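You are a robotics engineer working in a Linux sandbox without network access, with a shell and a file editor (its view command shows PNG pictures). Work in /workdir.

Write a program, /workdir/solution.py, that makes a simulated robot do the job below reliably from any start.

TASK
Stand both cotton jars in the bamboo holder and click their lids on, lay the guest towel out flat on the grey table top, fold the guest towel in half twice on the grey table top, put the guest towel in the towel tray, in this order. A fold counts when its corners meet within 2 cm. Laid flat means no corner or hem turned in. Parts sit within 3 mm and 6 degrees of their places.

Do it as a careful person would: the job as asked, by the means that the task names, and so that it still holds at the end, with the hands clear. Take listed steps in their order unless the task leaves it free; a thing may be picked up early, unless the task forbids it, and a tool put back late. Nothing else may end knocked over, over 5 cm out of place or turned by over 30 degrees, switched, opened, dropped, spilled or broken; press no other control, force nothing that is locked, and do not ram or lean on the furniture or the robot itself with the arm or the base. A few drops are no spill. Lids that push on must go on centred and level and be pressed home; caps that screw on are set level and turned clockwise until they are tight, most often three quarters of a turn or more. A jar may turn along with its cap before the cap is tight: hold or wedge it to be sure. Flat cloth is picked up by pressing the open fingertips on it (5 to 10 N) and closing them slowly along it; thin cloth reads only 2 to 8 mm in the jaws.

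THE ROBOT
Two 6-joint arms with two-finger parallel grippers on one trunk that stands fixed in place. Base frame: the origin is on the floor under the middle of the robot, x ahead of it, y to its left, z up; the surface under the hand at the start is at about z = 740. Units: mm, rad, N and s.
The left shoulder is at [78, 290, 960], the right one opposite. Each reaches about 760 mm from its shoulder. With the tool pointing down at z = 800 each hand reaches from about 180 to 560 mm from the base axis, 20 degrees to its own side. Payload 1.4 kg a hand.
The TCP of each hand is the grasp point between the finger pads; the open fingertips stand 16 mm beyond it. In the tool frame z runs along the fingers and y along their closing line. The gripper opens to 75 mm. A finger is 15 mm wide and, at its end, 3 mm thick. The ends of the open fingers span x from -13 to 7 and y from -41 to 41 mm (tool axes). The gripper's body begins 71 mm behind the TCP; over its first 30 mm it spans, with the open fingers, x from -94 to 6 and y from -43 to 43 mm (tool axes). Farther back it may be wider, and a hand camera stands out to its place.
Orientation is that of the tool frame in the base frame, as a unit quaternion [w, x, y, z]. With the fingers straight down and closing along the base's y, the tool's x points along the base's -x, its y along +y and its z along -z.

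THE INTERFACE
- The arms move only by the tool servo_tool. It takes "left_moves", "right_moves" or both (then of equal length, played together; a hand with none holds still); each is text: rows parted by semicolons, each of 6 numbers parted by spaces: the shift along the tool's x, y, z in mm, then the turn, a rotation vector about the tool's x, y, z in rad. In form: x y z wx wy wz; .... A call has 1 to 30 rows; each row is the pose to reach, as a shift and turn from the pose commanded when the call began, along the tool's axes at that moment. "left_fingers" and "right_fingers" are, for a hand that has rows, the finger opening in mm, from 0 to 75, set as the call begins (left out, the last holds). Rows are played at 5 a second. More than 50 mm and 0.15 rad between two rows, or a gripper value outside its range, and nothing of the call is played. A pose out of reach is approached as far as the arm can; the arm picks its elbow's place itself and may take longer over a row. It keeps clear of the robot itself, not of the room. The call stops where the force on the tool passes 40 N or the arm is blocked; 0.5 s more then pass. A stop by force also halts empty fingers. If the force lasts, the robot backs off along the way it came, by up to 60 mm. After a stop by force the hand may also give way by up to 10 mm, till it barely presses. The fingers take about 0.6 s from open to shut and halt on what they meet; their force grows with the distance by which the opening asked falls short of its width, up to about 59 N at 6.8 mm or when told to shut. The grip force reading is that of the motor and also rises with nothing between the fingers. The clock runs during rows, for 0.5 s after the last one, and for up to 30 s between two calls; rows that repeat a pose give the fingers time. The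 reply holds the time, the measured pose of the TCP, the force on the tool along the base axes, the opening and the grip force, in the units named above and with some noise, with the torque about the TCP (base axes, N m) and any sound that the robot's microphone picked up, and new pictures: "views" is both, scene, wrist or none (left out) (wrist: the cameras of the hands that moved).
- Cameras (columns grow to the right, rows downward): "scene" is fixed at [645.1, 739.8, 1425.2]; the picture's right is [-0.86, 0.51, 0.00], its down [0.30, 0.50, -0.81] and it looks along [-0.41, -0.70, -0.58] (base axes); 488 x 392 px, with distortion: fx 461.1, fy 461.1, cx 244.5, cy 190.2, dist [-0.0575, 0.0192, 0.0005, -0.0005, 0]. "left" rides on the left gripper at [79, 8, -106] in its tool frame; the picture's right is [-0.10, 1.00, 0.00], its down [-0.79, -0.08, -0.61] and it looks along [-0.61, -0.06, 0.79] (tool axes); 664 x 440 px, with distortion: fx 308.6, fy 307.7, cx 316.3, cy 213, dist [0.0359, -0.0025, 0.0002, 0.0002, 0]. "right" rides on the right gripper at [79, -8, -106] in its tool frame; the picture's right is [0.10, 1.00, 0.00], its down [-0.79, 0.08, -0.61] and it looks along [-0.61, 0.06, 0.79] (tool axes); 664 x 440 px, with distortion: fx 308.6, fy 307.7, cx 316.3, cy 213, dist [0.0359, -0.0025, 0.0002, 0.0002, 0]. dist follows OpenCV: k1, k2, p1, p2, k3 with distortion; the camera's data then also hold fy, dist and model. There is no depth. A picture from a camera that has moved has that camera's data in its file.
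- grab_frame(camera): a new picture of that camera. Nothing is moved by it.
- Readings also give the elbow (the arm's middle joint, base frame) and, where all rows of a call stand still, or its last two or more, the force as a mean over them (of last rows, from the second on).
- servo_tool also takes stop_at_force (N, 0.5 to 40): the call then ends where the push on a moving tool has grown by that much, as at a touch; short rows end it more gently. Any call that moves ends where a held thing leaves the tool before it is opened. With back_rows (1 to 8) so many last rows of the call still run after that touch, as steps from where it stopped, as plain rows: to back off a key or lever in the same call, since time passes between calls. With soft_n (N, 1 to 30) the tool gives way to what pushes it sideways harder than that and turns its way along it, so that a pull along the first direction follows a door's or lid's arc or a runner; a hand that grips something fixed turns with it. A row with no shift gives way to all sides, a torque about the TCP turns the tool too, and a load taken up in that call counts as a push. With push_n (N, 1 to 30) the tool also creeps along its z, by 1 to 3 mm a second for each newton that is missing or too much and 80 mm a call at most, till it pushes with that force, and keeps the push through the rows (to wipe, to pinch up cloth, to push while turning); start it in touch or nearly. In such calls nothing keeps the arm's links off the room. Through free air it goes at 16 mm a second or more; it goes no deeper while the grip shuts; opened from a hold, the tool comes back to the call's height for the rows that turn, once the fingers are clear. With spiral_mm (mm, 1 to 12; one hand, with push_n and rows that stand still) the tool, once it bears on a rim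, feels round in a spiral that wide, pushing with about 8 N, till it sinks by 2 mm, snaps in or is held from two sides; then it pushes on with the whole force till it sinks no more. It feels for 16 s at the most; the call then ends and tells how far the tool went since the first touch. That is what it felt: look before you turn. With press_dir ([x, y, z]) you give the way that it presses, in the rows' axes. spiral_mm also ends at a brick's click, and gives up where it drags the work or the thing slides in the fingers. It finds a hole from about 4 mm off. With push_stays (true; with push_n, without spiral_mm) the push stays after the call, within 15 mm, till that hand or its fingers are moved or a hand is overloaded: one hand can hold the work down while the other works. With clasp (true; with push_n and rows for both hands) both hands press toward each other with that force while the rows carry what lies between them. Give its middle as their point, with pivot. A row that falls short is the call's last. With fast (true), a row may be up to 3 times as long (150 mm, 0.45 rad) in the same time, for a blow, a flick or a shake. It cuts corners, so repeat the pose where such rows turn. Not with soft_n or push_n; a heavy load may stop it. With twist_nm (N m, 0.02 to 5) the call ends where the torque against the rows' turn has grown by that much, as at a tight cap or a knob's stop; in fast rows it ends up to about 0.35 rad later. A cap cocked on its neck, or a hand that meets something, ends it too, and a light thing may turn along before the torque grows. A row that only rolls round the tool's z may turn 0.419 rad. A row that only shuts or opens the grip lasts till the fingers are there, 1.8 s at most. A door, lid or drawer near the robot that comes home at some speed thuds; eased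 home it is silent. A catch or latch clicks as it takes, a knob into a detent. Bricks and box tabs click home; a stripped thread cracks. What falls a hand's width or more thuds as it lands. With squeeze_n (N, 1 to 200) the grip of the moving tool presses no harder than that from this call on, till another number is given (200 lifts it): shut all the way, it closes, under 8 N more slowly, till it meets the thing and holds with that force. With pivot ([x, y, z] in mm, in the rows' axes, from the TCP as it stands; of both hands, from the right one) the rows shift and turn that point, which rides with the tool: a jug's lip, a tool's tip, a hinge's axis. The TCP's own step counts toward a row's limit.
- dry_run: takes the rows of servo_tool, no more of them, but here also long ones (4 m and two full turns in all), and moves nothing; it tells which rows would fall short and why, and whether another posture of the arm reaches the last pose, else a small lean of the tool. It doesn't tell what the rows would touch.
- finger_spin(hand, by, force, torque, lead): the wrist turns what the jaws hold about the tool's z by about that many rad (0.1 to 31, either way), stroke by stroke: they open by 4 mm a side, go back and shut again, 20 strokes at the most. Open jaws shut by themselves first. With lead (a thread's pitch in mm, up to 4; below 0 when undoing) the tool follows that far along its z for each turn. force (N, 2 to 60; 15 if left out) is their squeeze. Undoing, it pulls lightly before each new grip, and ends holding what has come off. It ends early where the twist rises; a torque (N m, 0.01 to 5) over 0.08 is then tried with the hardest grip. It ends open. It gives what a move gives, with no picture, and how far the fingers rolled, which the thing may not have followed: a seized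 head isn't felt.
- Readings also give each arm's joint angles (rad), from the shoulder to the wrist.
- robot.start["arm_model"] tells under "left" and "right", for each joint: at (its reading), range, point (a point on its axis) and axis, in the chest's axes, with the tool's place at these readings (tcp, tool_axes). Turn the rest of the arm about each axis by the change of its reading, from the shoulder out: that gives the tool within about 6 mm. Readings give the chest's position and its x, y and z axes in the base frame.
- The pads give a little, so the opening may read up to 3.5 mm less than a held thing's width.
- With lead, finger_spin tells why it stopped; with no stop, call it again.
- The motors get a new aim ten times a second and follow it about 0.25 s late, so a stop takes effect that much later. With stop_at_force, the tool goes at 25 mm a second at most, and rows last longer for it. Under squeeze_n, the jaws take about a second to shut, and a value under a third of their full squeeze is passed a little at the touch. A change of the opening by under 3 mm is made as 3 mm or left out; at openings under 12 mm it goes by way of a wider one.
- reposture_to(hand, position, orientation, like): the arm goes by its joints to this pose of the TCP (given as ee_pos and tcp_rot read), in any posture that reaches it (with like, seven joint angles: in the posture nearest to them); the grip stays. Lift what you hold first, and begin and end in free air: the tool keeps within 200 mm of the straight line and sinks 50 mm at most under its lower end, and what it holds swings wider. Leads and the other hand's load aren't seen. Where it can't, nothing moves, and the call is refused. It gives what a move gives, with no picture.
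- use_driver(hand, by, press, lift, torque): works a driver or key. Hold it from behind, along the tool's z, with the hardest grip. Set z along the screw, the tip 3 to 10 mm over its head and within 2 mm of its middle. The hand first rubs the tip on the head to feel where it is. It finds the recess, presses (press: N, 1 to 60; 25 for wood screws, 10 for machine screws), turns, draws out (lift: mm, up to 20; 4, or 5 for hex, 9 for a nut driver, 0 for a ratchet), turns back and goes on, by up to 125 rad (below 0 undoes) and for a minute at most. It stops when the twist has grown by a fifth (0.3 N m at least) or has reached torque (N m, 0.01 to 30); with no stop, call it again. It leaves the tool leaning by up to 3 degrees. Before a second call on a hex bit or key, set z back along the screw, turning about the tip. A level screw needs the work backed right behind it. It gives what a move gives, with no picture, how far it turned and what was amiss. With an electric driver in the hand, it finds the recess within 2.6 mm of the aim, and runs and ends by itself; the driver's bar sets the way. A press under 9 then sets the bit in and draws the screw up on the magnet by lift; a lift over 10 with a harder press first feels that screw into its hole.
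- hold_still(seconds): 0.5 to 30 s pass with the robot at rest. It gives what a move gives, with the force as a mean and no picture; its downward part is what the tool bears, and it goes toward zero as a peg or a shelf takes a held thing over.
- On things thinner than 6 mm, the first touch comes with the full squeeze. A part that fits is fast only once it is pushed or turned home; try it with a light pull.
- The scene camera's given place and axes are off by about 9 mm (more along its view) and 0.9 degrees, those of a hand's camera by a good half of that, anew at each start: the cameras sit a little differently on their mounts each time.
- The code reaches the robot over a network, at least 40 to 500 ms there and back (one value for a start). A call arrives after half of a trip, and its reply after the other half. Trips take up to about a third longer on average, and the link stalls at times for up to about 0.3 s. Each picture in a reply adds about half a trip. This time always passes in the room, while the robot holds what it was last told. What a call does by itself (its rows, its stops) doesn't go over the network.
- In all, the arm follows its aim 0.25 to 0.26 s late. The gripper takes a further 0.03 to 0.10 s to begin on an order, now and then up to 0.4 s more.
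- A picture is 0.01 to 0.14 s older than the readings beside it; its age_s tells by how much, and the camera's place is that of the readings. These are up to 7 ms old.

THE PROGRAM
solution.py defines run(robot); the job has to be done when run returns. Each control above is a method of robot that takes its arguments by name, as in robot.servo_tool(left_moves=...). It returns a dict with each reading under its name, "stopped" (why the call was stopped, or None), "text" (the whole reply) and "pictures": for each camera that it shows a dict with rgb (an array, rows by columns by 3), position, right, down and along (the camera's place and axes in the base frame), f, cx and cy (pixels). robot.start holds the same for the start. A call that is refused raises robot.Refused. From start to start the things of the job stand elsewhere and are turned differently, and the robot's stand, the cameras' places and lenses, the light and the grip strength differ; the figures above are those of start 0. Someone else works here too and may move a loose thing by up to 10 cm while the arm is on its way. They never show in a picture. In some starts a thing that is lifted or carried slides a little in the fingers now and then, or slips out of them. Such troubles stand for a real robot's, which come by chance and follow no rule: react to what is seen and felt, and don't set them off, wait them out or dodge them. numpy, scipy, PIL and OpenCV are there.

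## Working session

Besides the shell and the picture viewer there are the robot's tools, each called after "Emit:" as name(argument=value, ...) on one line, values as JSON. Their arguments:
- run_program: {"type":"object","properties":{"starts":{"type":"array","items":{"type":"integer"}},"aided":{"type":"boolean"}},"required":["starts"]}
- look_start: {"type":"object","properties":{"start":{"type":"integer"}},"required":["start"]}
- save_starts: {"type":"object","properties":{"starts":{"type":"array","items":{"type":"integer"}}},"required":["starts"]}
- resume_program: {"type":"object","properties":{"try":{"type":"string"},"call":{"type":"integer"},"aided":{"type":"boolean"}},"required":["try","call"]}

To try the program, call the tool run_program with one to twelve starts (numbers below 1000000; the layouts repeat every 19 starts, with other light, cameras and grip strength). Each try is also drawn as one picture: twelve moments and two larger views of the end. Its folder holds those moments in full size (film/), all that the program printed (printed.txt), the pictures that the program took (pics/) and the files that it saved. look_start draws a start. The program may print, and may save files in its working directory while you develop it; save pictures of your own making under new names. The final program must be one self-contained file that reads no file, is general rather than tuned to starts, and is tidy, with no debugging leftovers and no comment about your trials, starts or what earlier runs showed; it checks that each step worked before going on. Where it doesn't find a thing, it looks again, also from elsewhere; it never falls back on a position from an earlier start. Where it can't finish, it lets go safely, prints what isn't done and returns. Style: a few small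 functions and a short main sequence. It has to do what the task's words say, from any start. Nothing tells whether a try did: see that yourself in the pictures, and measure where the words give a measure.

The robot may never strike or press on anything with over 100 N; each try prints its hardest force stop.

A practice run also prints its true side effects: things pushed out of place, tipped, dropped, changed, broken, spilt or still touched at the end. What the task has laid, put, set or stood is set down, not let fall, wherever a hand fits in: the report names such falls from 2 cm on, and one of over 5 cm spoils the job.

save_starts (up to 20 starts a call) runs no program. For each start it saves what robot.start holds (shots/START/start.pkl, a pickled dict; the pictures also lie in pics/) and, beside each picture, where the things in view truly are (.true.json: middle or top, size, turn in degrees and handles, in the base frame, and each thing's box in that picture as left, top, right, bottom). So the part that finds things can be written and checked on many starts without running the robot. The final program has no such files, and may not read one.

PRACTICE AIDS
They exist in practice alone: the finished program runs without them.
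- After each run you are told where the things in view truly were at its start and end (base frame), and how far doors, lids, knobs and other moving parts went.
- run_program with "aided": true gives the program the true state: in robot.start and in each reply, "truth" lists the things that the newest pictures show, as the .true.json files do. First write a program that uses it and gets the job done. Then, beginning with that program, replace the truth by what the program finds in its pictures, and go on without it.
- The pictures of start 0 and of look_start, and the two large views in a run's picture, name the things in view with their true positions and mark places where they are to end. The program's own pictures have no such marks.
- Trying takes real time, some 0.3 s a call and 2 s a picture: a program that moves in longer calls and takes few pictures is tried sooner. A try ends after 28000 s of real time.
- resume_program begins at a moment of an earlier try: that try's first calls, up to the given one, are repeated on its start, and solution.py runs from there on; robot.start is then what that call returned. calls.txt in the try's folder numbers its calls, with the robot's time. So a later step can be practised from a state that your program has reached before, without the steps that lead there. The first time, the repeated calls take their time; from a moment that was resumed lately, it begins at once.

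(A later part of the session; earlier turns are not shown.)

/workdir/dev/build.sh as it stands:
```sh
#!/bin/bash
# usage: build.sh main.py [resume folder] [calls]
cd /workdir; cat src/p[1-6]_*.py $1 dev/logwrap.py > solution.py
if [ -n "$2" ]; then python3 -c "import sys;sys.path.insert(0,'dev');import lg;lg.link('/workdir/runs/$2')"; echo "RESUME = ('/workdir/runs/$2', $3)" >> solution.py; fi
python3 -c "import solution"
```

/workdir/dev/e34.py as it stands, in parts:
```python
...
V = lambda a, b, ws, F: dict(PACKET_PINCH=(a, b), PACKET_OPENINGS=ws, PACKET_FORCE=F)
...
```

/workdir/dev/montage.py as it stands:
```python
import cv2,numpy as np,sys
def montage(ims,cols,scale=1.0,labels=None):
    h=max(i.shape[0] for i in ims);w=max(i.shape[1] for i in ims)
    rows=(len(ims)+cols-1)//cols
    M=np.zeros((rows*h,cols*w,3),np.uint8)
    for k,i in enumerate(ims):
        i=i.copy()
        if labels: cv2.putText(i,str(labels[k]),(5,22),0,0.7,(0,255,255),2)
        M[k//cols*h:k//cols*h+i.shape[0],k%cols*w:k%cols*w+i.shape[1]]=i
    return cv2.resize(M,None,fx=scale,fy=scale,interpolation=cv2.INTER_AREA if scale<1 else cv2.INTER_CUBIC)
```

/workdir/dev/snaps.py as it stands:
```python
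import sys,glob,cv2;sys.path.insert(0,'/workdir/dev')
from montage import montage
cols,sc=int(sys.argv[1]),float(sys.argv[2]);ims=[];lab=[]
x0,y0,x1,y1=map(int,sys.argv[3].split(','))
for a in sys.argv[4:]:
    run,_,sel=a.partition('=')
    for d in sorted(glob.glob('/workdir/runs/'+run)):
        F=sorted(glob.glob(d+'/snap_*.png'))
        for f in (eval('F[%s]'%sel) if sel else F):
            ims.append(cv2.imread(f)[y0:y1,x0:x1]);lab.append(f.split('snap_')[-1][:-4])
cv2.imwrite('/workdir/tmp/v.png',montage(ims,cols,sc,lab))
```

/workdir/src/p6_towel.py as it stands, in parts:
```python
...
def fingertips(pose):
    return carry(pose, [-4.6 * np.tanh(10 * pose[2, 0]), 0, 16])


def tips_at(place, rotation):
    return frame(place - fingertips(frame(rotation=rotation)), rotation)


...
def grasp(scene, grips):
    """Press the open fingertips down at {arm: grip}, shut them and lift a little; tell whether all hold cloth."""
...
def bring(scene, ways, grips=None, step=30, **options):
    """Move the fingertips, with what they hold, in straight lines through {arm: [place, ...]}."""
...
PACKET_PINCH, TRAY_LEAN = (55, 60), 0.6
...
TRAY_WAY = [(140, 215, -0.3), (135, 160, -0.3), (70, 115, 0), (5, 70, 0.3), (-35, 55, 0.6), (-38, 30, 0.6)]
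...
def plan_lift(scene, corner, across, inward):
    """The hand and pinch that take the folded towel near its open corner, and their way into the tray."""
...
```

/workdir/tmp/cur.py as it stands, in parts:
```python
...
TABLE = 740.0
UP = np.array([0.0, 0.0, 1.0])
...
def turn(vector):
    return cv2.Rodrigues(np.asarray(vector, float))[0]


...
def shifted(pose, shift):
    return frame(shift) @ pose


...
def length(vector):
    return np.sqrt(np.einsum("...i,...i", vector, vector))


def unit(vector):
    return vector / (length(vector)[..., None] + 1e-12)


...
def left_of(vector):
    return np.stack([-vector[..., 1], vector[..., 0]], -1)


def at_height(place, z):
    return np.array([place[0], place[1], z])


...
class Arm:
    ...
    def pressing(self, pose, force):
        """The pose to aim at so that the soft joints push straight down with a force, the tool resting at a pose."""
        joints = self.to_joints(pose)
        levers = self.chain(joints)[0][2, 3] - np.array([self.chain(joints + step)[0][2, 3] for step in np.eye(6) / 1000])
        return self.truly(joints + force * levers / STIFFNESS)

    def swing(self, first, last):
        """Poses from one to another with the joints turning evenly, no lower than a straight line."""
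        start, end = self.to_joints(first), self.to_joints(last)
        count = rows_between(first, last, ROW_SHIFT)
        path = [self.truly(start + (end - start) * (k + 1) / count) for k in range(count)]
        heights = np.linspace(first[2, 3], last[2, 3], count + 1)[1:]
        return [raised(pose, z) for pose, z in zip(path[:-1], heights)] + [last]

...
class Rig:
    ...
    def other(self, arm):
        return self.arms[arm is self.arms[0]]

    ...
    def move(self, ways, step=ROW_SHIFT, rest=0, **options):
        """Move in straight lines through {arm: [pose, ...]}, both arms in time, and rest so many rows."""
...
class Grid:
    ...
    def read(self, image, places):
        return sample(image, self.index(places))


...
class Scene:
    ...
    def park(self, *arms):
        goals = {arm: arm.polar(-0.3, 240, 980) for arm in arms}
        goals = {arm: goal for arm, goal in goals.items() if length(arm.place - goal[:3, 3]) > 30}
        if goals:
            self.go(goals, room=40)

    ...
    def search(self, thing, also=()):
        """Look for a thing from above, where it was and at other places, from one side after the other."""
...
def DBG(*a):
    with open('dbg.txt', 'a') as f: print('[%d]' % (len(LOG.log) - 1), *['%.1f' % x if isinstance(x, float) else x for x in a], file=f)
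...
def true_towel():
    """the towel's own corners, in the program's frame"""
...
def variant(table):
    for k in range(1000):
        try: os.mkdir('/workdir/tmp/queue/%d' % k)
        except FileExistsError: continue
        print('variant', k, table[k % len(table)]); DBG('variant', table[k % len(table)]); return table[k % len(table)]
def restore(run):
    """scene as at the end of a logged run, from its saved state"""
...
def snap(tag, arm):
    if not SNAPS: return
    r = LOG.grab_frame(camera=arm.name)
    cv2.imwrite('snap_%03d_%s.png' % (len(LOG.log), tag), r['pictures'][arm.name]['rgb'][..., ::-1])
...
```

```bash
cd /workdir; for r in runs/052_start*; do python3 - "$r" <<'E'
import sys,re
L=open(sys.argv[1]+'/dbg.txt').read().split('\n')
for i,l in enumerate(L):
    if 'CLOSE' in l:
        print('==',sys.argv[1]); 
        for m in L[i-1:i+16]:
            if re.search(r'box|lifted|hanging|down|aim',m): print('  ',re.sub(r'box \[\[.*?\]\]','box',m)[:175])
            if 'SUCCESS' in m or 'station' in m: break
E
done; grep -n "SPINE_INSET" -B3 -A40 tmp/src_ctx10/p6_towel.py | sed -n 1,10p >/dev/null; sed -n '/^def plan_lift/,/^def do_towel/p' tmp/src_ctx10/p6_towel.py; grep -n "TRAY_WAY =" -A1 tmp/src_ctx10/p6_towel.py
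```

```text
== runs/052_start20
   [256] box [209.8 164.8] fill 0.92 REL [[-4,-9,11],[0,0,4],[6,8,21],[14,17,11]] short 10 12 long 10 32 diag 20 22 open 0.27
   [264] aim right [-3.7  2.5] corner [ 431.7 -149.9]
   [272] lifted right tilt 11 op 9.9 [[437,-363,751],[441,-355,744],[448,-346,761],[456,-339,751]] 0.25 r[404,-196,769]
   [273] hanging 9.7 [[444,-205,809],[438,-191,808],[457,-223,839],[448,-200,836]] 0.09 r[401,-235,987]
   [276] down 9.7 [[-137,-520,753],[-131,-532,749],[-131,-553,761],[-134,-553,753]] 0.21 r[20,-597,760]
   [282] box [207.5 148.8] fill 0.91 REL [[-7,12,15],[0,0,9],[-1,-20,20],[-2,-19,10]] short 14 1 long 20 31 diag 33 19 open 0.24
== runs/052_start21
   [254] box [223.9 153.9] fill 0.94 REL [[-13,-2,22],[-6,-19,13],[-4,-6,8],[0,0,3]] short 18 7 long 13 13 diag 10 20 open 0.28
   [261] aim right [-2.  4.] corner [486.3 -19.6]
   [269] lifted right tilt 21 op 9.6 [[475,-222,761],[480,-240,754],[482,-231,748],[485,-224,743]] 0.25 r[448,-66,770]
   [270] hanging 9.0 [[506,-100,833],[495,-63,812],[492,-55,814],[491,-34,815]] 0.09 r[446,-101,989]
   [273] down 8.7 [[293,-591,768],[273,-588,767],[274,-574,751],[303,-586,750]] 0.25 r[442,-530,763]
   [277] box [221.2 177.5] fill 0.84 REL [[-11,-5,24],[-30,-2,17],[-29,13,10],[0,0,9]] short 19 32 long 15 12 diag 25 30 open 0.27
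== runs/052_start23
   [261] box [217.4 155.3] fill 0.94 REL [[-2,7,12],[0,0,6],[-12,-10,22],[-12,9,14]] short 7 19 long 16 10 diag 20 15 open 0.26
   [269] aim right [3.1 2.2] corner [ 513.  -240.4]
   [276] lifted right tilt 11 op 9.3 [[524,-29,752],[527,-36,746],[516,-47,761],[514,-27,755]] 0.24 r[445,-191,772]
   [277] hanging 8.7 [[533,-172,806],[531,-178,802],[536,-160,859],[514,-164,815]] 0.09 r[452,-157,988]
   [279] down 7.8 [[529,-654,757],[508,-659,753],[484,-652,764],[523,-623,759]] 0.26 r[340,-578,762]
   [285] box [216.3 159.4] fill 0.91 REL [[20,5,16],[0,0,13],[-20,7,25],[16,36,19]] short 21 46 long 21 31 diag 40 39 open 0.28
== runs/052_start26
   [229] box [214. 152.] fill 0.95 REL [[-16,5,22],[-8,-6,16],[-7,-8,9],[0,0,3]] short 14 11 long 2 17 diag 16 10 open 0.27
   [236] aim right [2.2 2.6] corner [463.2  -8.2]
   [243] lifted right tilt 16 op 8.7 [[453,-205,762],[457,-221,756],[458,-223,749],[466,-215,743]] 0.24 r[423,-51,771]
   [244] hanging 8.4 [[472,-106,840],[459,-69,813],[462,-57,811],[480,-37,809]] 0.1 r[424,-91,991]
   [247] down 8.1 [[284,-571,767],[266,-564,761],[281,-571,755],[285,-588,752]] 0.25 r[439,-516,763]
   [252] box [214.8 158. ] fill 0.92 REL [[-2,17,27],[-20,26,21],[-5,18,15],[0,0,11]] short 20 19 long 17 17 diag 3 33 open 0.27
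== runs/052_start28
   [146] box [214.2 161.3] fill 0.94 REL [[0,0,3],[-2,-4,8],[1,-7,14],[4,-2,19]] short 4 6 long 4 4 diag 7 6 open 0.27
   [153] aim right [5.  6.2] corner [508.1  37. ]
   [160] lifted right tilt 32 op 9.6 [[486,-165,743],[485,-169,748],[486,-172,754],[492,-165,760]] 0.24 r[432,-8,770]
   [161] hanging 9.2 [[508,-45,812],[499,-45,809],[491,-51,809],[503,-64,831]] 0.07 r[435,-42,986]
   [163] down 8.8 [[338,-511,750],[323,-499,753],[315,-497,756],[336,-513,759]] 0.24 r[488,-432,763]
   [167] box [221.5 153.9] fill 0.91 REL [[0,0,10],[-14,13,12],[-22,15,16],[-2,-2,19]] short 19 26 long 8 3 diag 27 19 open 0.26
== runs/052_start30
   [216] box [214.4 157.3] fill 0.94 REL [[-4,-10,21],[1,3,13],[-5,6,9],[0,0,3]] short 14 8 long 7 11 diag 16 3 open 0.27
   [224] aim right [3.9 0.7] corner [ 500.4 -109.5]
   [231] lifted right tilt 11 op 10.7 [[466,81,760],[470,95,753],[464,98,749],[469,92,743]] 0.23 r[422,-77,770]
   [232] hanging 10.0 [[513,-32,855],[508,-33,825],[498,-38,808],[507,-51,800]] 0.09 r[422,-40,988]
   [234] down 9.6 [[288,-297,759],[267,-311,756],[269,-319,752],[283,-306,749]] 0.24 r[446,-367,763]
   [238] box [218. 158.] fill 0.91 REL [[4,9,18],[-17,-6,16],[-15,-13,12],[0,0,9]] short 26 20 long 7 10 diag 29 18 open 0.27
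def plan_lift(scene, corner, across, inward):
    """The hand and grip that take the folded towel by its spine and can lay it in the tray."""
    arm = min(scene.rig.arms, key=lambda arm: arm.distance(scene.one("tray").place))
    for grip in itertools.islice(plan_bite(scene, arm, corner, SPINE_INSET * across, inward, 4), 4):
        way = into_tray(scene, arm, grip)
        if way and carrying(scene, arm, at_height(grip.edge + 80 * inward, TABLE + 250), grip) is not None:
            return Move(grip.cost + way[0], arm, grip, None)
    return None


def put_away(scene, corner, across, inward):
    """Carry the folded towel into the tray; tell whether it lies there, within the rim and still folded."""
    tray = scene.one("tray")
    scene.search(tray)
    plan = plan_lift(scene, corner, across, inward)
    if plan is None:
        DBG("no lift")
        return False
    rig, (_, arm, grip, _) = scene.rig, plan
    scene.park(rig.other(arm))
    if not grasp(scene, {arm: grip}):
        return False
    bring(scene, {arm: [at_height(grip.edge + ahead * inward, TABLE + height)
                        for ahead, height in ((60, 100), (80, 250))]}, {arm: grip}, step=18)
    DBG("hanging", arm.opening, TRUE(arm))
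    _, grip, places = into_tray(scene, arm, grip)
    rig.move({arm: arm.swing(arm.aim, carrying(scene, arm, places[0], grip))}, step=22, rest=4)
    bring(scene, {arm: places[1:]}, {arm: grip}, step=15)
    DBG("down", arm.opening, TRUE(arm))
    release(scene, arm, opening=60)
    DBG("TRAY")
    cloth = see_towel(scene, tray.place[:2], 18)
    beyond = outside("tray", carry(inverse(tray.pose), np.insert(cloth.outline, 2, 0, -1))).max()
    DBG("beyond", beyond)
    return neat(cloth, tray.pose[:2, 0], (212, 152)) is not None and beyond < 0


def do_towel(scene):
512:TRAY_WAY = np.array([(135, 250), (130, 195), (55, 140), (-20, 60), (-65, 22)])
513-Move = namedtuple("Move", "cost arm grip goal")
```

```bash
cd /workdir; cat > dev/e36.py <<'E'
def packet():
    box = np.array(BOX, float); T = true_towel()[0][:, :2].mean(0)
    k = length(box - T).argmin(); others = [j for j in np.argsort(length(box - box[k]))][1:3]
    return box[k], unit(box[others[0]] - box[k]), unit(box[others[1]] - box[k])
def U(tag, arm, inward, across):
    """corners as (protrusion, outward at hem, height) from the fingertips, layers by their number"""
    T = true_towel()[0][ORDER]; f = fingertips(arm.pose)
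    P = np.c_[-(T - f)[:, :2] @ inward, -(T - f)[:, :2] @ across, T[:, 2] - TABLE]
    DBG('%-6s op %.1f z %.0f' % (tag, arm.opening, f[2] - TABLE), str(P.round().astype(int).tolist()).replace(' ', ''), 'max %.0f' % length(T[:, None, :2] - T[:, :2]).max(), true_towel()[1])
def run(robot):
    global ORDER
    rig, scene = restore(RUN); V = variant(VARIANTS); V = dict(BASE, **V); globals().update(V); arm = rig.arms[1]
    corner, across, inward = packet(); ORDER = np.argsort(true_towel()[0][:, 2])
    _, arm, grip, way = plan_lift(scene, corner, across, inward)
    scene.park(rig.other(arm))
    ok = grasp(scene, {arm: grip}); U('lifted', arm, inward, across); snap('l', arm)
    place = fingertips(grip.poses[0])[:2]
    bring(scene, {arm: [at_height(place + ahead * inward, TABLE + height) for ahead, height in ((40, 100), (60, 215))]}, {arm: grip}, step=18)
    U('hang', arm, inward, across)
    lie = unit((fingertips(way[0]) - fingertips(way[-1]))[:2]); across = left_of(lie) * (left_of(inward) @ across)
    rig.move({arm: arm.swing(arm.aim, way[0])}, step=22, rest=4)
    rig.move({arm: way[1:-1]}, step=15); U('near', arm, lie, across); snap('n', arm)
    rig.move({arm: way[-1:]}, step=8); U('down', arm, lie, across); snap('d', arm)
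    tips = fingertips(way[-1]); lean = np.arcsin(-way[-1][:2, 2] @ lie)
    pose = tips_at(at_height(tips[:2] - V['on'] * lie, TABLE + 16), turn(at_height((V['keep'] - lean) * left_of(lie), 0)) @ way[-1][:3, :3])
    rig.move({arm: [pose]}, step=8, touching=True); U('up', arm, lie, across)
    rig.move({arm: [arm.pressing(shifted(arm.pose, -2 * UP), V['F'])]}, step=6, touching=True); U('press', arm, lie, across); snap('p', arm)
    rest = shifted(pose, UP * (arm.place[2] - pose[2, 3]))
    for opening in V['opens']:
        rig.move({arm: [arm.pressing(shifted(rest, -at_height(lie, 0) * V['shift'] * (opening - 16)), V['F'])]}, step=7, rest=1, fingers=opening, touching=True); U('open', arm, lie, across)
    snap('o', arm)
    rig.move({arm: [shifted(arm.pose, 30 * UP), shifted(arm.pose, 90 * UP)]}, step=15); U('end', arm, lie, across); snap('e', arm)
RUN, BOX = '052_start28', [[508.0, 37.0], [500.0, -177.0], [347.0, 43.0], [339.0, -171.0]]
W = lambda L: [(140, 215, -0.3), (135, 160, -0.3), (70, 115, 0), (5, 75, 0.3), (-30, 62, L), (-33, 24, L)]
BASE = dict(PACKET_PINCH=(53, 60), TRAY_LEAN=0.6, TRAY_WAY=W(0.6), F=9, opens=[35, 55, 75], keep=0, on=0, shift=0)
VARIANTS = [dict(), dict(TRAY_LEAN=0.9, TRAY_WAY=W(0.9)), dict(TRAY_LEAN=0.9, TRAY_WAY=W(0.9), keep=0.2, shift=0.3)]
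E
rm -rf tmp/queue; mkdir tmp/queue; dev/build.sh dev/e36.py
```

```text
(no output)
```

Emit:
resume_program(try="052_start28", call=146, aided=true)

```text
start 28: the program ran to its end; ended at 377 s after 26 calls; force stops 0; side effects: none; picture: runs/068_start28/film.png
truly, at the start (base frame, mm): bamboo holder middle [525.0, 292.0, 750.0], turned -91.0 degrees; cotton bud jar middle [339.0, 170.0, 775.0], turned 154.0 degrees; cotton pad jar middle [630.0, 260.0, 775.0], turned 59.0 degrees; bamboo lid middle [412.0, 359.0, 754.0], turned -68.0 degrees; bamboo lid middle [436.0, 237.0, 754.0], turned -45.0 degrees; guest towel middle [453.0, -78.0, 759.0], its own corners [[406.0, -113.0, 743.0], [519.0, -169.0, 743.0], [523.0, 89.0, 743.0], [333.0, -101.0, 762.0]], 35% lying open; grey table top top [588.0, -50.0, 740.0], turned -90.0 degrees; tray top [438.0, -425.0, 746.0], turned -90.0 degrees
truly, at the end (base frame, mm): bamboo holder middle [525.0, 291.0, 750.0], turned -91.0 degrees; cotton bud jar middle [526.0, 333.0, 783.0], turned -177.0 degrees; cotton pad jar middle [523.0, 247.0, 783.0], turned 56.0 degrees; bamboo lid middle [523.0, 247.0, 826.0], turned -84.0 degrees; bamboo lid middle [526.0, 333.0, 826.0], turned -31.0 degrees; guest towel middle [427.0, -426.0, 759.0], its own corners [[530.0, -380.0, 749.0], [527.0, -375.0, 755.0], [530.0, -370.0, 762.0], [524.0, -365.0, 764.0]], 25% lying open; grey table top top [588.0, -50.0, 740.0], turned -90.0 degrees; tray top [438.0, -425.0, 746.0], turned -90.0 degrees; towel tray middle [438.0, -425.0, 752.0], turned -90.0 degrees; box of nitrile gloves middle [838.0, -550.0, 773.0], turned -84.0 degrees
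variant 0 {}
calls 27 clock None real 134
```

```bash
cd /workdir; cat runs/068_start28/dbg.txt | cut -c1-150; python3 dev/snaps.py 3 0.8 0,0,664,440 068_start28
```

```text
[0] variant {}
[6] JAM 2 stopped in row 1 (right hand): the held thing left the tool; the comma
[9] lifted right tilt 0 op 16.8 [[480,-127,751],[483,-128,760],[484,-140,766],[484,-139,774]] 0.2 r[441,-122,768]
[9] lifted op 16.8 z 28 [[4,39,11],[5,42,20],[16,44,26],[15,44,34]] max 14 0.2
[11] hang   op 16.8 z 209 [[1,44,195],[4,46,204],[16,47,209],[17,46,216]] max 16 0.1
[14] near   op 16.0 z 60 [[16,37,42],[10,42,52],[16,44,66],[10,46,72]] max 11 0.2
[16] down   op 14.8 z 30 [[17,35,10],[11,41,23],[16,43,37],[10,46,43]] max 13 0.2
[18] up     op 14.4 z 23 [[13,38,8],[9,40,14],[21,41,24],[18,44,30]] max 12 0.2
[19] press  op 14.4 z 22 [[11,37,8],[8,40,13],[20,39,23],[17,42,29]] max 12 0.2
[21] open   op 35.2 z 22 [[28,37,8],[25,40,15],[28,44,21],[24,45,27]] max 9 0.2
[22] open   op 55.2 z 21 [[42,36,9],[39,40,14],[43,43,20],[39,46,25]] max 10 0.2
[23] open   op 74.8 z 21 [[52,34,8],[49,38,13],[53,41,19],[47,46,24]] max 13 0.2
[25] end    op 75.2 z 110 [[48,32,9],[45,37,15],[48,42,22],[42,47,24]] max 16 0.2
```

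View /workdir/tmp/v.png

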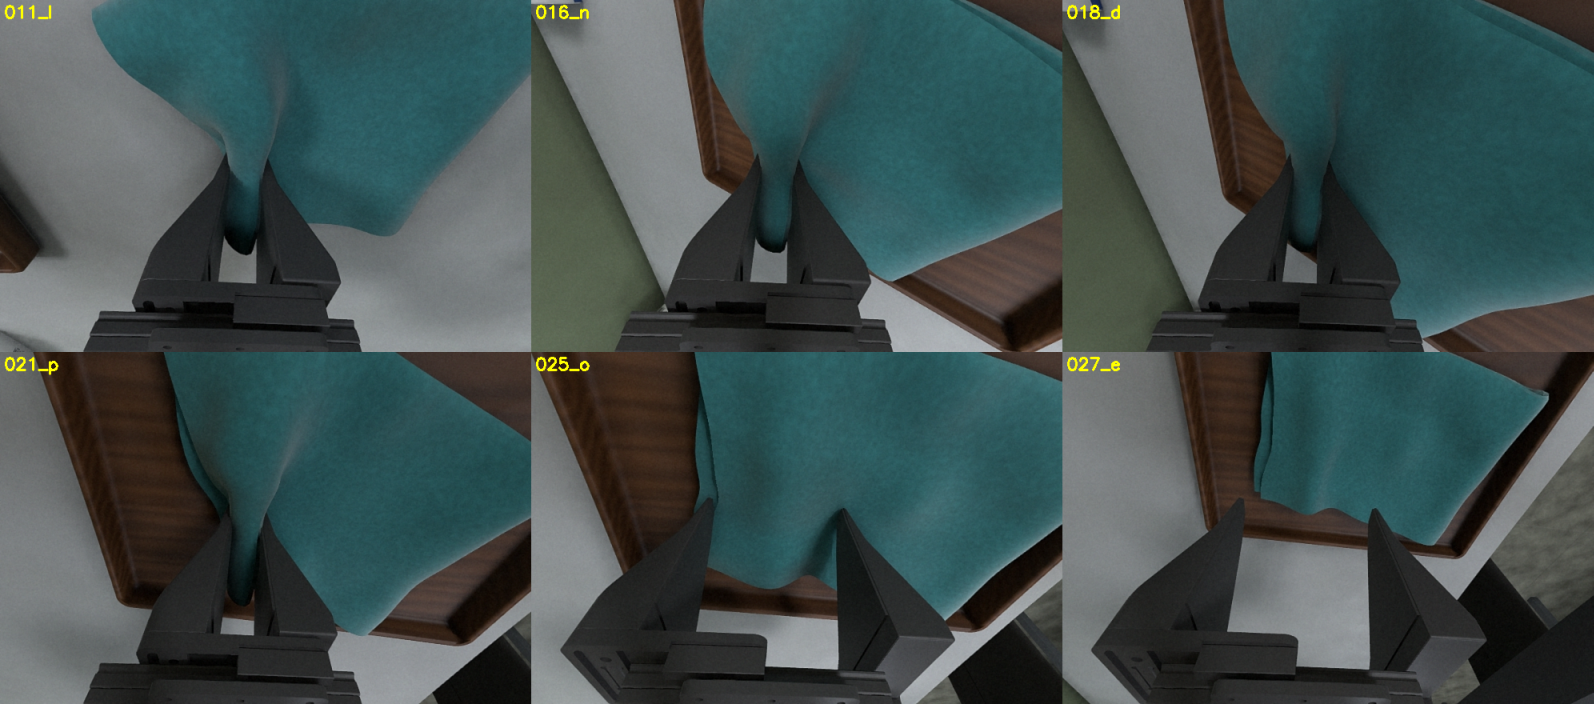

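Emit:
resume_program(try="052_start28", call=146, aided=true)

```text
start 28: the program ran to its end; ended at 372 s after 26 calls; force stops 0; side effects: none; picture: runs/069_start28/film.png
truly, at the start (base frame, mm): bamboo holder middle [525.0, 292.0, 750.0], turned -91.0 degrees; cotton bud jar middle [339.0, 170.0, 775.0], turned 154.0 degrees; cotton pad jar middle [630.0, 260.0, 775.0], turned 59.0 degrees; bamboo lid middle [412.0, 359.0, 754.0], turned -68.0 degrees; bamboo lid middle [436.0, 237.0, 754.0], turned -45.0 degrees; guest towel middle [453.0, -78.0, 759.0], its own corners [[406.0, -113.0, 743.0], [519.0, -169.0, 743.0], [523.0, 89.0, 743.0], [333.0, -101.0, 762.0]], 35% lying open; grey table top top [588.0, -50.0, 740.0], turned -90.0 degrees; tray top [438.0, -425.0, 746.0], turned -90.0 degrees
truly, at the end (base frame, mm): bamboo holder middle [525.0, 291.0, 750.0], turned -91.0 degrees; cotton bud jar middle [526.0, 333.0, 783.0], turned -177.0 degrees; cotton pad jar middle [523.0, 247.0, 783.0], turned 56.0 degrees; bamboo lid middle [523.0, 247.0, 826.0], turned -84.0 degrees; bamboo lid middle [526.0, 333.0, 826.0], turned -31.0 degrees; guest towel middle [423.0, -423.0, 760.0], its own corners [[513.0, -374.0, 749.0], [516.0, -375.0, 754.0], [530.0, -374.0, 755.0], [527.0, -369.0, 761.0]], 25% lying open; grey table top top [588.0, -50.0, 740.0], turned -90.0 degrees; tray top [438.0, -425.0, 746.0], turned -90.0 degrees; towel tray middle [438.0, -425.0, 752.0], turned -90.0 degrees; box of nitrile gloves middle [838.0, -550.0, 773.0], turned -84.0 degrees
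variant 1 {'TRAY_LEAN': 0.9, 'TRAY_WAY': [(140, 215, -0.3), (135, 160, -0.3), (70, 115, 0), (5, 75, 0.3), (-30, 62, 0.9), (-33, 24, 0.9)]}
calls 27 clock None real 141
```

Emit:
resume_program(try="052_start28", call=146, aided=true)

```text
start 28: the program ran to its end; ended at 372 s after 26 calls; force stops 0; side effects: none; picture: runs/070_start28/film.png
truly, at the start (base frame, mm): bamboo holder middle [525.0, 292.0, 750.0], turned -91.0 degrees; cotton bud jar middle [339.0, 170.0, 775.0], turned 154.0 degrees; cotton pad jar middle [630.0, 260.0, 775.0], turned 59.0 degrees; bamboo lid middle [412.0, 359.0, 754.0], turned -68.0 degrees; bamboo lid middle [436.0, 237.0, 754.0], turned -45.0 degrees; guest towel middle [453.0, -78.0, 759.0], its own corners [[406.0, -113.0, 743.0], [519.0, -169.0, 743.0], [523.0, 89.0, 743.0], [333.0, -101.0, 762.0]], 35% lying open; grey table top top [588.0, -50.0, 740.0], turned -90.0 degrees; tray top [438.0, -425.0, 746.0], turned -90.0 degrees
truly, at the end (base frame, mm): bamboo holder middle [525.0, 291.0, 750.0], turned -91.0 degrees; cotton bud jar middle [526.0, 333.0, 783.0], turned -177.0 degrees; cotton pad jar middle [523.0, 247.0, 783.0], turned 56.0 degrees; bamboo lid middle [523.0, 247.0, 826.0], turned -84.0 degrees; bamboo lid middle [526.0, 333.0, 826.0], turned -31.0 degrees; guest towel middle [437.0, -428.0, 760.0], its own corners [[541.0, -390.0, 749.0], [540.0, -387.0, 755.0], [542.0, -380.0, 762.0], [536.0, -374.0, 764.0]], 25% lying open; grey table top top [588.0, -50.0, 740.0], turned -90.0 degrees; tray top [438.0, -425.0, 746.0], turned -90.0 degrees; towel tray middle [438.0, -425.0, 752.0], turned -90.0 degrees; box of nitrile gloves middle [838.0, -550.0, 773.0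], turned -84.0 degrees
variant 2 {'TRAY_LEAN': 0.9, 'TRAY_WAY': [(140, 215, -0.3), (135, 160, -0.3), (70, 115, 0), (5, 75, 0.3), (-30, 62, 0.9), (-33, 24, 0.9)], 'keep': 0.2, 'shift': 0.3}
calls 27 clock None real 148
```

```bash
cd /workdir; cat runs/069_start28/dbg.txt runs/070_start28/dbg.txt | grep -v "lifted right" | cut -c1-100
```

```text
[0] variant {'TRAY_LEAN': 0.9, 'TRAY_WAY': [(140, 215, -0.3), (135, 160, -0.3), (70, 115, 0), (5, 75
[6] JAM 2 stopped in row 1 (right hand): the held thing left the tool; the comma
[9] lifted op 16.0 z 29 [[4,40,12],[6,43,21],[17,44,29],[21,42,33]] max 17 0.2
[11] hang   op 16.0 z 209 [[4,44,194],[5,46,204],[17,46,211],[22,44,215]] max 18 0.1
[14] near   op 14.0 z 60 [[21,42,49],[13,44,57],[13,46,70],[9,46,75]] max 13 0.2
[16] down   op 14.0 z 34 [[22,40,26],[15,42,32],[14,44,45],[9,45,50]] max 14 0.2
[18] up     op 12.8 z 25 [[19,39,10],[15,40,15],[22,43,23],[19,45,29]] max 8 0.2
[19] press  op 12.8 z 25 [[17,39,9],[15,40,15],[21,43,22],[18,45,28]] max 7 0.2
[21] open   op 35.2 z 25 [[30,40,9],[29,39,15],[33,44,20],[30,46,26]] max 7 0.2
[22] open   op 54.8 z 24 [[32,39,9],[34,39,15],[45,42,17],[43,45,23]] max 13 0.2
[23] open   op 74.8 z 24 [[38,39,9],[40,38,14],[54,40,13],[51,45,21]] max 16 0.2
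[25] end    op 74.8 z 115 [[35,38,9],[38,37,14],[52,38,15],[49,43,21]] max 17 0.2
[0] variant {'TRAY_LEAN': 0.9, 'TRAY_WAY': [(140, 215, -0.3), (135, 160, -0.3), (70, 115, 0), (5, 75
[6] JAM 2 stopped in row 1 (right hand): the held thing left the tool; the comma
[9] lifted op 17.2 z 29 [[3,39,13],[5,41,18],[16,43,24],[17,42,33]] max 14 0.2
[11] hang   op 16.8 z 210 [[1,44,198],[4,45,204],[17,47,207],[19,46,215]] max 18 0.1
[14] near   op 16.4 z 60 [[18,38,47],[14,41,52],[16,44,68],[8,46,75]] max 13 0.2
[16] down   op 16.0 z 36 [[20,36,24],[16,40,29],[17,43,45],[9,46,52]] max 15 0.2
[18] up     op 14.4 z 26 [[16,35,8],[14,38,14],[22,40,25],[21,42,32]] max 9 0.2
[19] press  op 14.4 z 25 [[14,35,8],[13,38,13],[22,39,25],[21,42,31]] max 10 0.2
[21] open   op 34.4 z 25 [[28,34,9],[26,37,15],[32,40,25],[27,45,32]] max 11 0.2
[22] open   op 54.4 z 24 [[41,31,9],[40,34,15],[44,38,25],[40,43,29]] max 12 0.2
[23] open   op 74.8 z 25 [[45,26,9],[45,29,15],[47,35,22],[40,41,24]] max 16 0.2
[25] end    op 75.2 z 114 [[47,25,9],[46,28,15],[48,35,22],[42,41,24]] max 17 0.2
```

```bash
cd /workdir; tail -12 runs/052_start29/err.txt; tail -5 runs/052_start29/dbg.txt | cut -c1-200; cat dev/e32.py; sed -n 1,125p src/p3_vision.py
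```

```text
    held, hem_tries = spread_from_heap(scene, station, cloth, count == 0), 0
                      ~~~~~~~~~~~~~~~~^^^^^^^^^^^^^^^^^^^^^^^^^^^^^^^^^^^
  File "solution.py", line 1685, in spread_from_heap
    return spread(scene, station) if pinch_first(scene, [{two: spot_on(corner)} for corner in corners]) else None
                                     ~~~~~~~~~~~^^^^^^^^^^^^^^^^^^^^^^^^^^^^^^^^^^^^^^^^^^^^^^^^^^^^^^^
  File "solution.py", line 1630, in pinch_first
    return grasp(scene, grips) or grasp(scene, {arm: grip._replace(force=15) for arm, grip in grips.items()
           ~~~~~^^^^^^^^^^^^^^
  File "solution.py", line 1536, in grasp
    DBG("JAM", step, rig.reply["stopped"][:70])
                     ~~~~~~~~~~~~~~~~~~~~^^^^^
TypeError: 'NoneType' object is not subscriptable
[177] seen 2 views [[464,162,743],[405,146,742],[490,135,743],[476,157,743]] 0.2
[177] ROUND 1 share 0.26 hem False
[183] lifted left tilt 0 op 4.2 [[463,162,743],[404,148,743],[488,133,743],[476,156,744]] 0.21 l[299,248,768]
[185] trailed 3.9 [[384,127,743],[379,142,753],[467,139,743],[379,-5,745]] 0.24 l[391,188,872]
[187] seen 1 views [[384,127,743],[379,142,753],[467,139,743],[379,-5,745]] 0.24
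def run(robot):
    rig, scene = restore('052_start28'); V = variant(VARIANTS)
    DBG('before', TRUE())
    for rep in range(2):
        T = true_towel()[0]; goals = {}
        for arm in rig.arms:
            two = T[np.argsort(-arm.side * T[:, 1])[:2]]; top = two[two[:, 2].argmax()]
            goals[arm] = carrying(scene, arm, at_height(top[:2] + [-V['back'], -arm.side * V['inset']], TABLE + 45))
        scene.go(goals, room=60, fingers=0)
        rig.move({arm: [shifted(g, -z * UP) for z in (20, 30, 36, 39)] for arm, g in goals.items()}, 10, touching=True)
        rig.move({arm: [arm.pressing(shifted(arm.pose, -2 * UP), V['F'])] for arm in goals}, step=6, rest=V['rest'] * (1 + 3 * rep), touching=True)
        rig.views(*rig.arms); DBG('pressed', TRUE(*rig.arms))
        rig.move({arm: [shifted(g, 60 * UP)] for arm, g in goals.items()}, 15, fingers=75)
        rig.views(*rig.arms); DBG('after', TRUE()); snap('a', rig.arms[0]); snap('b', rig.arms[1])
VARIANTS = [dict(back=10, inset=10, F=10, rest=2)]


# ---------------------------------------------------------------- pictures

# A finger's outline as the hand camera sees it, with the jaws wide open (tool frame).
FINGER = np.array([[6.3, 60, -48.8], [6, 45.1, -12.1], [5.8, 40.2, 16], [4.6, 37.9, 16],
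                   [-5.1, 37.6, 15.2], [-17.5, 37.6, 1.4], [-45, 39.3, -30]])


class View:
    """A hand camera's picture, with the reading of its arm."""

    def __init__(self, arm, picture, beside):
        self.arm, self.picture, self.beside = arm, picture, beside
        self.joints, self.opening = arm.joints, arm.opening

    @property
    def camera(self):
        return self.arm.truly(self.joints) @ self.arm.mount

    def pixels(self, points):
        """Where points given in the camera's frame show in the picture."""
        lens = self.picture
        x, y = np.moveaxis(points[..., :2] / np.maximum(points[..., 2:], 1.0), -1, 0)
        r2 = np.minimum(x * x + y * y, 3.0)
        gain = 1 + float(lens["dist"][0]) * r2 + float(lens["dist"][1]) * r2 * r2
        return np.stack([lens["f"] * x * gain + lens["cx"], lens["fy"] * y * gain + lens["cy"]], -1)

    @cached_property
    def layers(self):
        """Brightness and colour differences, with the table as white."""
        rgb = cv2.GaussianBlur(self.picture["rgb"].astype(np.float32), (0, 0), 0.7) / self.arm.white
        red, green, blue = cv2.split(rgb)
        light = (red + green + blue) / 3
        return {"light": light, "dark": -light, "either": light, "brown": red - blue, "green": 2 * (green - red),
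                "tint": cv2.GaussianBlur(2 * (green - red) / (light + 0.05), (0, 0), 1.0)}

    def coloured(self, name):
        light = self.layers["light"] + 0.05
        brown, green = self.layers["brown"] / light, self.layers["green"] / light
        if name == "bamboo":
            return (brown > 0.33) & (-green < 1.04 * brown) & (-green > 0.6 * brown)
        if name == "walnut":
            return (brown > 0.33) & (-green > 1.04 * brown)
        if name == "sage":
            return (green > 0.17) & (green < 0.58) & (brown > -0.36 * green) & (brown < 0)
        if name == "teal":
            return (green > 0.5) & (brown < -0.38 * green) & (brown > -0.9 * green)
        return (light > 0.6) & (abs(brown) < 0.07) & (abs(green) < 0.08)

    @cached_property
    def clear(self):
        """The pixels that neither this hand nor the other arm covers."""
        covered = np.zeros(self.picture["rgb"].shape[:2], np.uint8)
        to_camera = inverse(self.arm.mount)
        finger = np.vstack([FINGER, [[-45, 39, -70], [6, 62, -75]]]) - [0, (75 - self.opening) / 2, 0]
        for side in (1, -1):
            cv2.fillPoly(covered, [self.pixels(carry(to_camera, finger * [1, side, 1])).astype(np.int32)], 1)
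        covered[int(self.pixels(carry(to_camera, [6, 0, -60]))[1]) - 15:] = 1
        for point in carry(inverse(self.camera), self.beside):
            if point[2] > 60 and length(point[:2]) < 1.7 * point[2]:
                radius = 60 * self.picture["f"] * length(point) / point[2] ** 2
                cv2.circle(covered, self.pixels(point).astype(int).tolist(), int(radius), 1, -1)
        clear = cv2.dilate(covered, np.ones((11, 11), np.uint8)) == 0
        clear[:2] = clear[:, :2] = clear[:, -2:] = False
        return clear

    def without(self, things):
        """This view with the pixels left out that some things cover."""
        covered = np.zeros(self.clear.shape, np.uint8)
        for thing in things:
            near = carry(inverse(self.camera) @ thing.pose, drum(JAR_RADIUS + 2, (0, KINDS[thing.kind].height)))
            if near[:, 2].min() > 30:
                cv2.fillConvexPoly(covered, cv2.convexHull(self.pixels(near).astype(np.int32)), 1)
        view = copy.copy(self)
        view.layers, view.clear = self.layers, self.clear & (covered == 0)
        return view

    def from_above(self, image, grid, z):
        """An image of this view laid on a level plane, and how well each cell is seen (0: not at all)."""
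        camera = self.camera.astype(np.float32)
        rays = np.dstack([grid.places, np.full(grid.places.shape[:2], z, np.float32)]) - camera[:3, 3]
        points = rays @ camera[:3, :3]
        where = self.pixels(points).astype(np.float32)
        distance = length(rays)
        seen = cv2.remap(self.clear.astype(np.uint8), where, None, cv2.INTER_NEAREST) > 0
        seen &= (points[..., 2] > 30) & (-rays[..., 2] > 0.4 * distance)
        sharpness = -rays[..., 2] * 400 / distance**2
        return cv2.remap(image.astype(np.float32), where, None, cv2.INTER_LINEAR), seen * sharpness


class Grid:
    """Square cells on the table; rows run along y and columns along x."""

    def __init__(self, centre, reach, cell):
        steps = np.arange(-int(reach / cell), int(reach / cell) + 1) * cell
        self.cell = cell
        self.places = (np.dstack(np.meshgrid(steps, steps)) + np.asarray(centre)[:2]).astype(np.float32)

    def index(self, places):
        return (np.asarray(places)[..., :2] - self.places[0, 0]) / self.cell

    def read(self, image, places):
        return sample(image, self.index(places))


def sample(image, where):
    return map_coordinates(image, [where[..., 1], where[..., 0]], float, order=1)


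def table_white(pictures):
    """The colour that the table has for one camera."""
    rgb = np.vstack([p["rgb"][:170:4, ::4].reshape(-1, 3) for p in pictures]).astype(np.float32)
    light = rgb.mean(1, keepdims=True) + 1
    bright = light[:, 0] > np.percentile(light, 85)
    tint = np.median((rgb / light)[bright], 0)
    alike = (abs(rgb / light - tint).max(1) < 0.025) & (light[:, 0] > 0.7 * light[bright].min())
    return tint * np.median(light[alike])


# ---------------------------------------------------------------- shapes, and fitting them to pictures

def ring(radius, z, x=0.0):
    angles = np.linspace(0, 2 * np.pi, 48, endpoint=False)
    return np.c_[x + radius * np.cos(angles), radius * np.sin(angles), np.full(48, z)]
```

```bash
cd /workdir; python3 - <<'E'
import glob,re
for r in sorted(glob.glob('runs/052_start*')):
    L=open(r+'/dbg.txt').read().split('\n'); out=[]
    for l in L:
        if 'ROUND' in l: out.append('\n   R%s s%s%s:'%(l.split()[2],l.split()[4],'H' if '[[' in l else ''))
        elif 'lifted' in l and out: out.append('('+','.join(re.findall(r'op (\d+\.\d)',l))+')')
        elif 'trailed' in l: out.append('t')
        elif 'taut' in l: out.append('T%d'%float(l.split()[2]))
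        elif 'peak' in l: out.append('p')
        elif 'FOLD' in l or 'TRAY' in l: out.append(l.split()[1])
    print(r[-7:],' '.join(out).replace('\n   ',' | '))
E
```

```text
start20  | R0 s0.37: (6.3) t (8.4) T333  | R1 s0.37: (12.5) t (4.6) T441  | R2 s0.41: p (3.9,0.0) (0.0)  | R3 s0.40: (4.1) t (5.7) T307  | R4 s0.68H: (2.5,2.9)  | R5 s0.98H: (2.5,2.5)  | R6 s1.02H: (2.5,2.2) FOLD1 (5.3) FOLD2 (9.9) TRAY
start21  | R0 s0.32: (4.3) t (9.0) T400  | R1 s0.49: p (4.3,9.3) T280  | R2 s0.65: (4.9) t (5.5) T439  | R3 s0.63: p p p p p (5.8,4.1) T293  | R4 s0.63: (4.6) t (3.8) T380  | R5 s0.77: p p p (4.1,4.6) T343  | R6 s0.74H: (2.6,2.6)  | R7 s0.99H: (2.6,2.6)  | R8 s1.02H: (2.6,2.6) FOLD1 (4.9) FOLD2 (9.6) TRAY  | R0 s0.30: (11.3) t (4.3) T199  | R1 s0.41: (7.8) t (8.4) T326
start23  | R0 s0.31: (4.7) t (6.5) T320  | R1 s0.58H: (2.5,3.4)  | R2 s0.86H: (2.5,3.4)  | R3 s1.02H: (2.5,2.5)  | R0 s0.52: (9.0) t (4.3) T353  | R1 s0.52: (4.3) t (6.2) T408  | R2 s0.55: p p (4.3,4.7) T333  | R3 s0.80H: (2.5,2.2)  | R4 s0.99H: (5.6,3.1)  | R5 s1.04H: (2.8,2.5) FOLD1 (4.7) FOLD2 (9.3) TRAY
start24  | R0 s0.32: (4.7) t (9.0) T330  | R1 s0.53: (4.3) t (6.6) T397  | R2 s0.56: p p p p p (4.7,8.2) T314  | R3 s0.38: (5.1) t (4.7) T471  | R4 s0.62: p p p (9.4,5.1) T360  | R5 s0.62: (5.5) t (5.9) T429  | R6 s0.55: p p p (4.3,5.9) T335  | R7 s0.83: (0.0) (0.0)  | R8 s0.83: (0.0) (0.0)  | R9 s0.82: (0.0) (0.0)  | R10 s0.82: (0.0) (0.0)  | R11 s0.82: (0.0) (0.8)  | R12 s0.82: (0.0) (0.8)  | R13 s0.82: (0.0) (0.0)  | R14 s0.82: (0.0) (0.0)  | R15 s0.82: (0.0) (0.0)  | R16 s0.83: (0.0) (0.0)  | R17 s0.82: (4.3) t (6.2) T410  | R18 s0.73: p p p p (4.7,5.1) T332  | R19 s0.52: (7.0) t (5.9) T360
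start26  | R0 s0.36: (4.6) t (7.2) T338  | R1 s0.39: (2.0) t (11.0) T420  | R2 s0.49: p (10.4,3.8) T337  | R3 s0.40: (4.6) t (5.2) T434  | R4 s0.59: p p (4.1,6.1) T325  | R5 s0.85H: (2.3,2.3)  | R6 s1.02H: (2.3,2.6) FOLD1 (4.1) FOLD2 (8.7) TRAY
start27  | R0 s0.32: (6.1) t (5.0) T462  | R1 s0.40: p  | R2 s0.41: (4.3) t (5.0) T430  | R3 s0.58: p  | R4 s0.58: (4.7) t  | R5 s0.37: (3.2) t  | R6 s0.34: (5.8) t  | R7 s0.37: (5.8) t (5.8) T439  | R8 s0.48: p  | R9 s0.48: (4.3) t  | R10 s0.44: (5.0) t (4.3) T426  | R11 s0.54: p  | R12 s0.54: (4.3) t (5.4) T339  | R13 s0.70: (4.7) t  | R14 s0.41: (7.9) t (5.8) T312
start28  | R0 s0.35: (4.0) t (9.2) T403  | R1 s0.64H: (2.4,2.4)  | R2 s1.02H: (2.4,2.4) FOLD1 (4.8) FOLD2 (9.6) TRAY  | R0 s0.28: (8.0) t  | R1 s0.22: (0.0) (4.4) t (3.2) T376  | R2 s0.58H: (2.4,2.4)  | R3 s1.02H: (2.4,2.4) FOLD1  | R0 s0.52: (4.4) t (6.0) T396  | R1 s0.48: p p (8.0,4.4) T354  | R2 s0.56H: (2.4,2.4)  | R3 s0.85H: (2.8,2.4)  | R4 s0.85H: (4.4,2.4)  | R5 s0.82: (4.0) t (6.8) T400  | R6 s0.55: p p (5.6,4.4) T360
start29  | R0 s0.32: (4.5) t (5.9) T432  | R1 s0.54: p (4.2,4.2) T342  | R2 s0.80H: (2.5,2.5)  | R3 s1.02H: (2.5,2.2) FOLD1 (4.8) FOLD2  | R0 s0.29: (10.1) t  | R1 s0.26: (4.2) t
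start30  | R0 s0.30: (4.4) t (8.1) T393  | R1 s0.62H: (2.6,4.1)  | R2 s0.77H: (2.6,3.3)  | R3 s1.02H: (4.4,4.8) T361  | R4 s0.83H: (2.6,2.6)  | R5 s1.02H: (2.6,2.6)  | R6 s1.03H: (3.3,2.6) FOLD1 (4.8) FOLD2 (10.7) TRAY  | R0 s0.29: (11.5) t  | R1 s0.29: (0.0) (0.0)  | R2 s0.29: (0.0) (0.0)  | R3 s0.29: (0.0) (0.0)  | R4 s0.29: (0.0) (0.0)  | R5 s0.29: (0.0) (0.0)  | R6 s0.29: (0.0) (0.0)  | R7 s0.29: (0.0) (0.0)  | R8 s0.29: (0.0) (0.0)  | R9 s0.29: (0.0) (0.0)  | R10 s0.29: (0.0) (0.4)  | R11 s0.29: (0.7) (0.4)  | R12 s0.29: (0.0) (0.0)  | R13 s0.29: (0.4) (0.0)  | R14 s0.29: (0.0) (0.0)  | R15 s0.29: (0.0) (0.0)  | R16 s0.29: (0.4) (0.4)  | R17 s0.29: (0.0) (0.0)  | R18 s0.29: (0.0) (0.0)  | R19 s0.29: (0.0) (0.0)  | R20 s0.29: (0.0) (0.0)
start31  | R0 s0.31: (5.0) t (4.8) T384  | R1 s0.60H: (4.5,4.5) T330  | R2 s0.81H: (2.7,2.6)  | R3 s1.01H: (2.6,2.6) FOLD1  | R0 s0.51: (6.9) t (10.6) T356  | R1 s0.49: (7.8) t (8.0) T372  | R2 s0.47: p (6.9,8.3) T337  | R3 s0.40: (8.0) t (8.3) T335  | R4 s0.43: (8.2) t (8.3) T353  | R5 s0.40: (4.5) t (7.8) T400  | R6 s0.52: p (4.5,4.3) T352  | R7 s0.72H: (2.9,2.6)
start34 
start35  | R0 s0.29: (8.2) t (6.7) T255  | R1 s0.40: (7.0) t (7.9) T322  | R2 s0.44: (4.3) t (4.1) T389  | R3 s0.55: p p (4.3,4.1) T366  | R4 s0.83H: (2.6,2.4)  | R5 s1.03H: (2.6,2.6)  | R0 s0.53: (7.2) t (6.0) T332  | R1 s0.45: (5.5) t (2.2) T358  | R2 s0.80: (4.8) t (5.3) T422  | R3 s0.56H: (2.6,6.0)
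```

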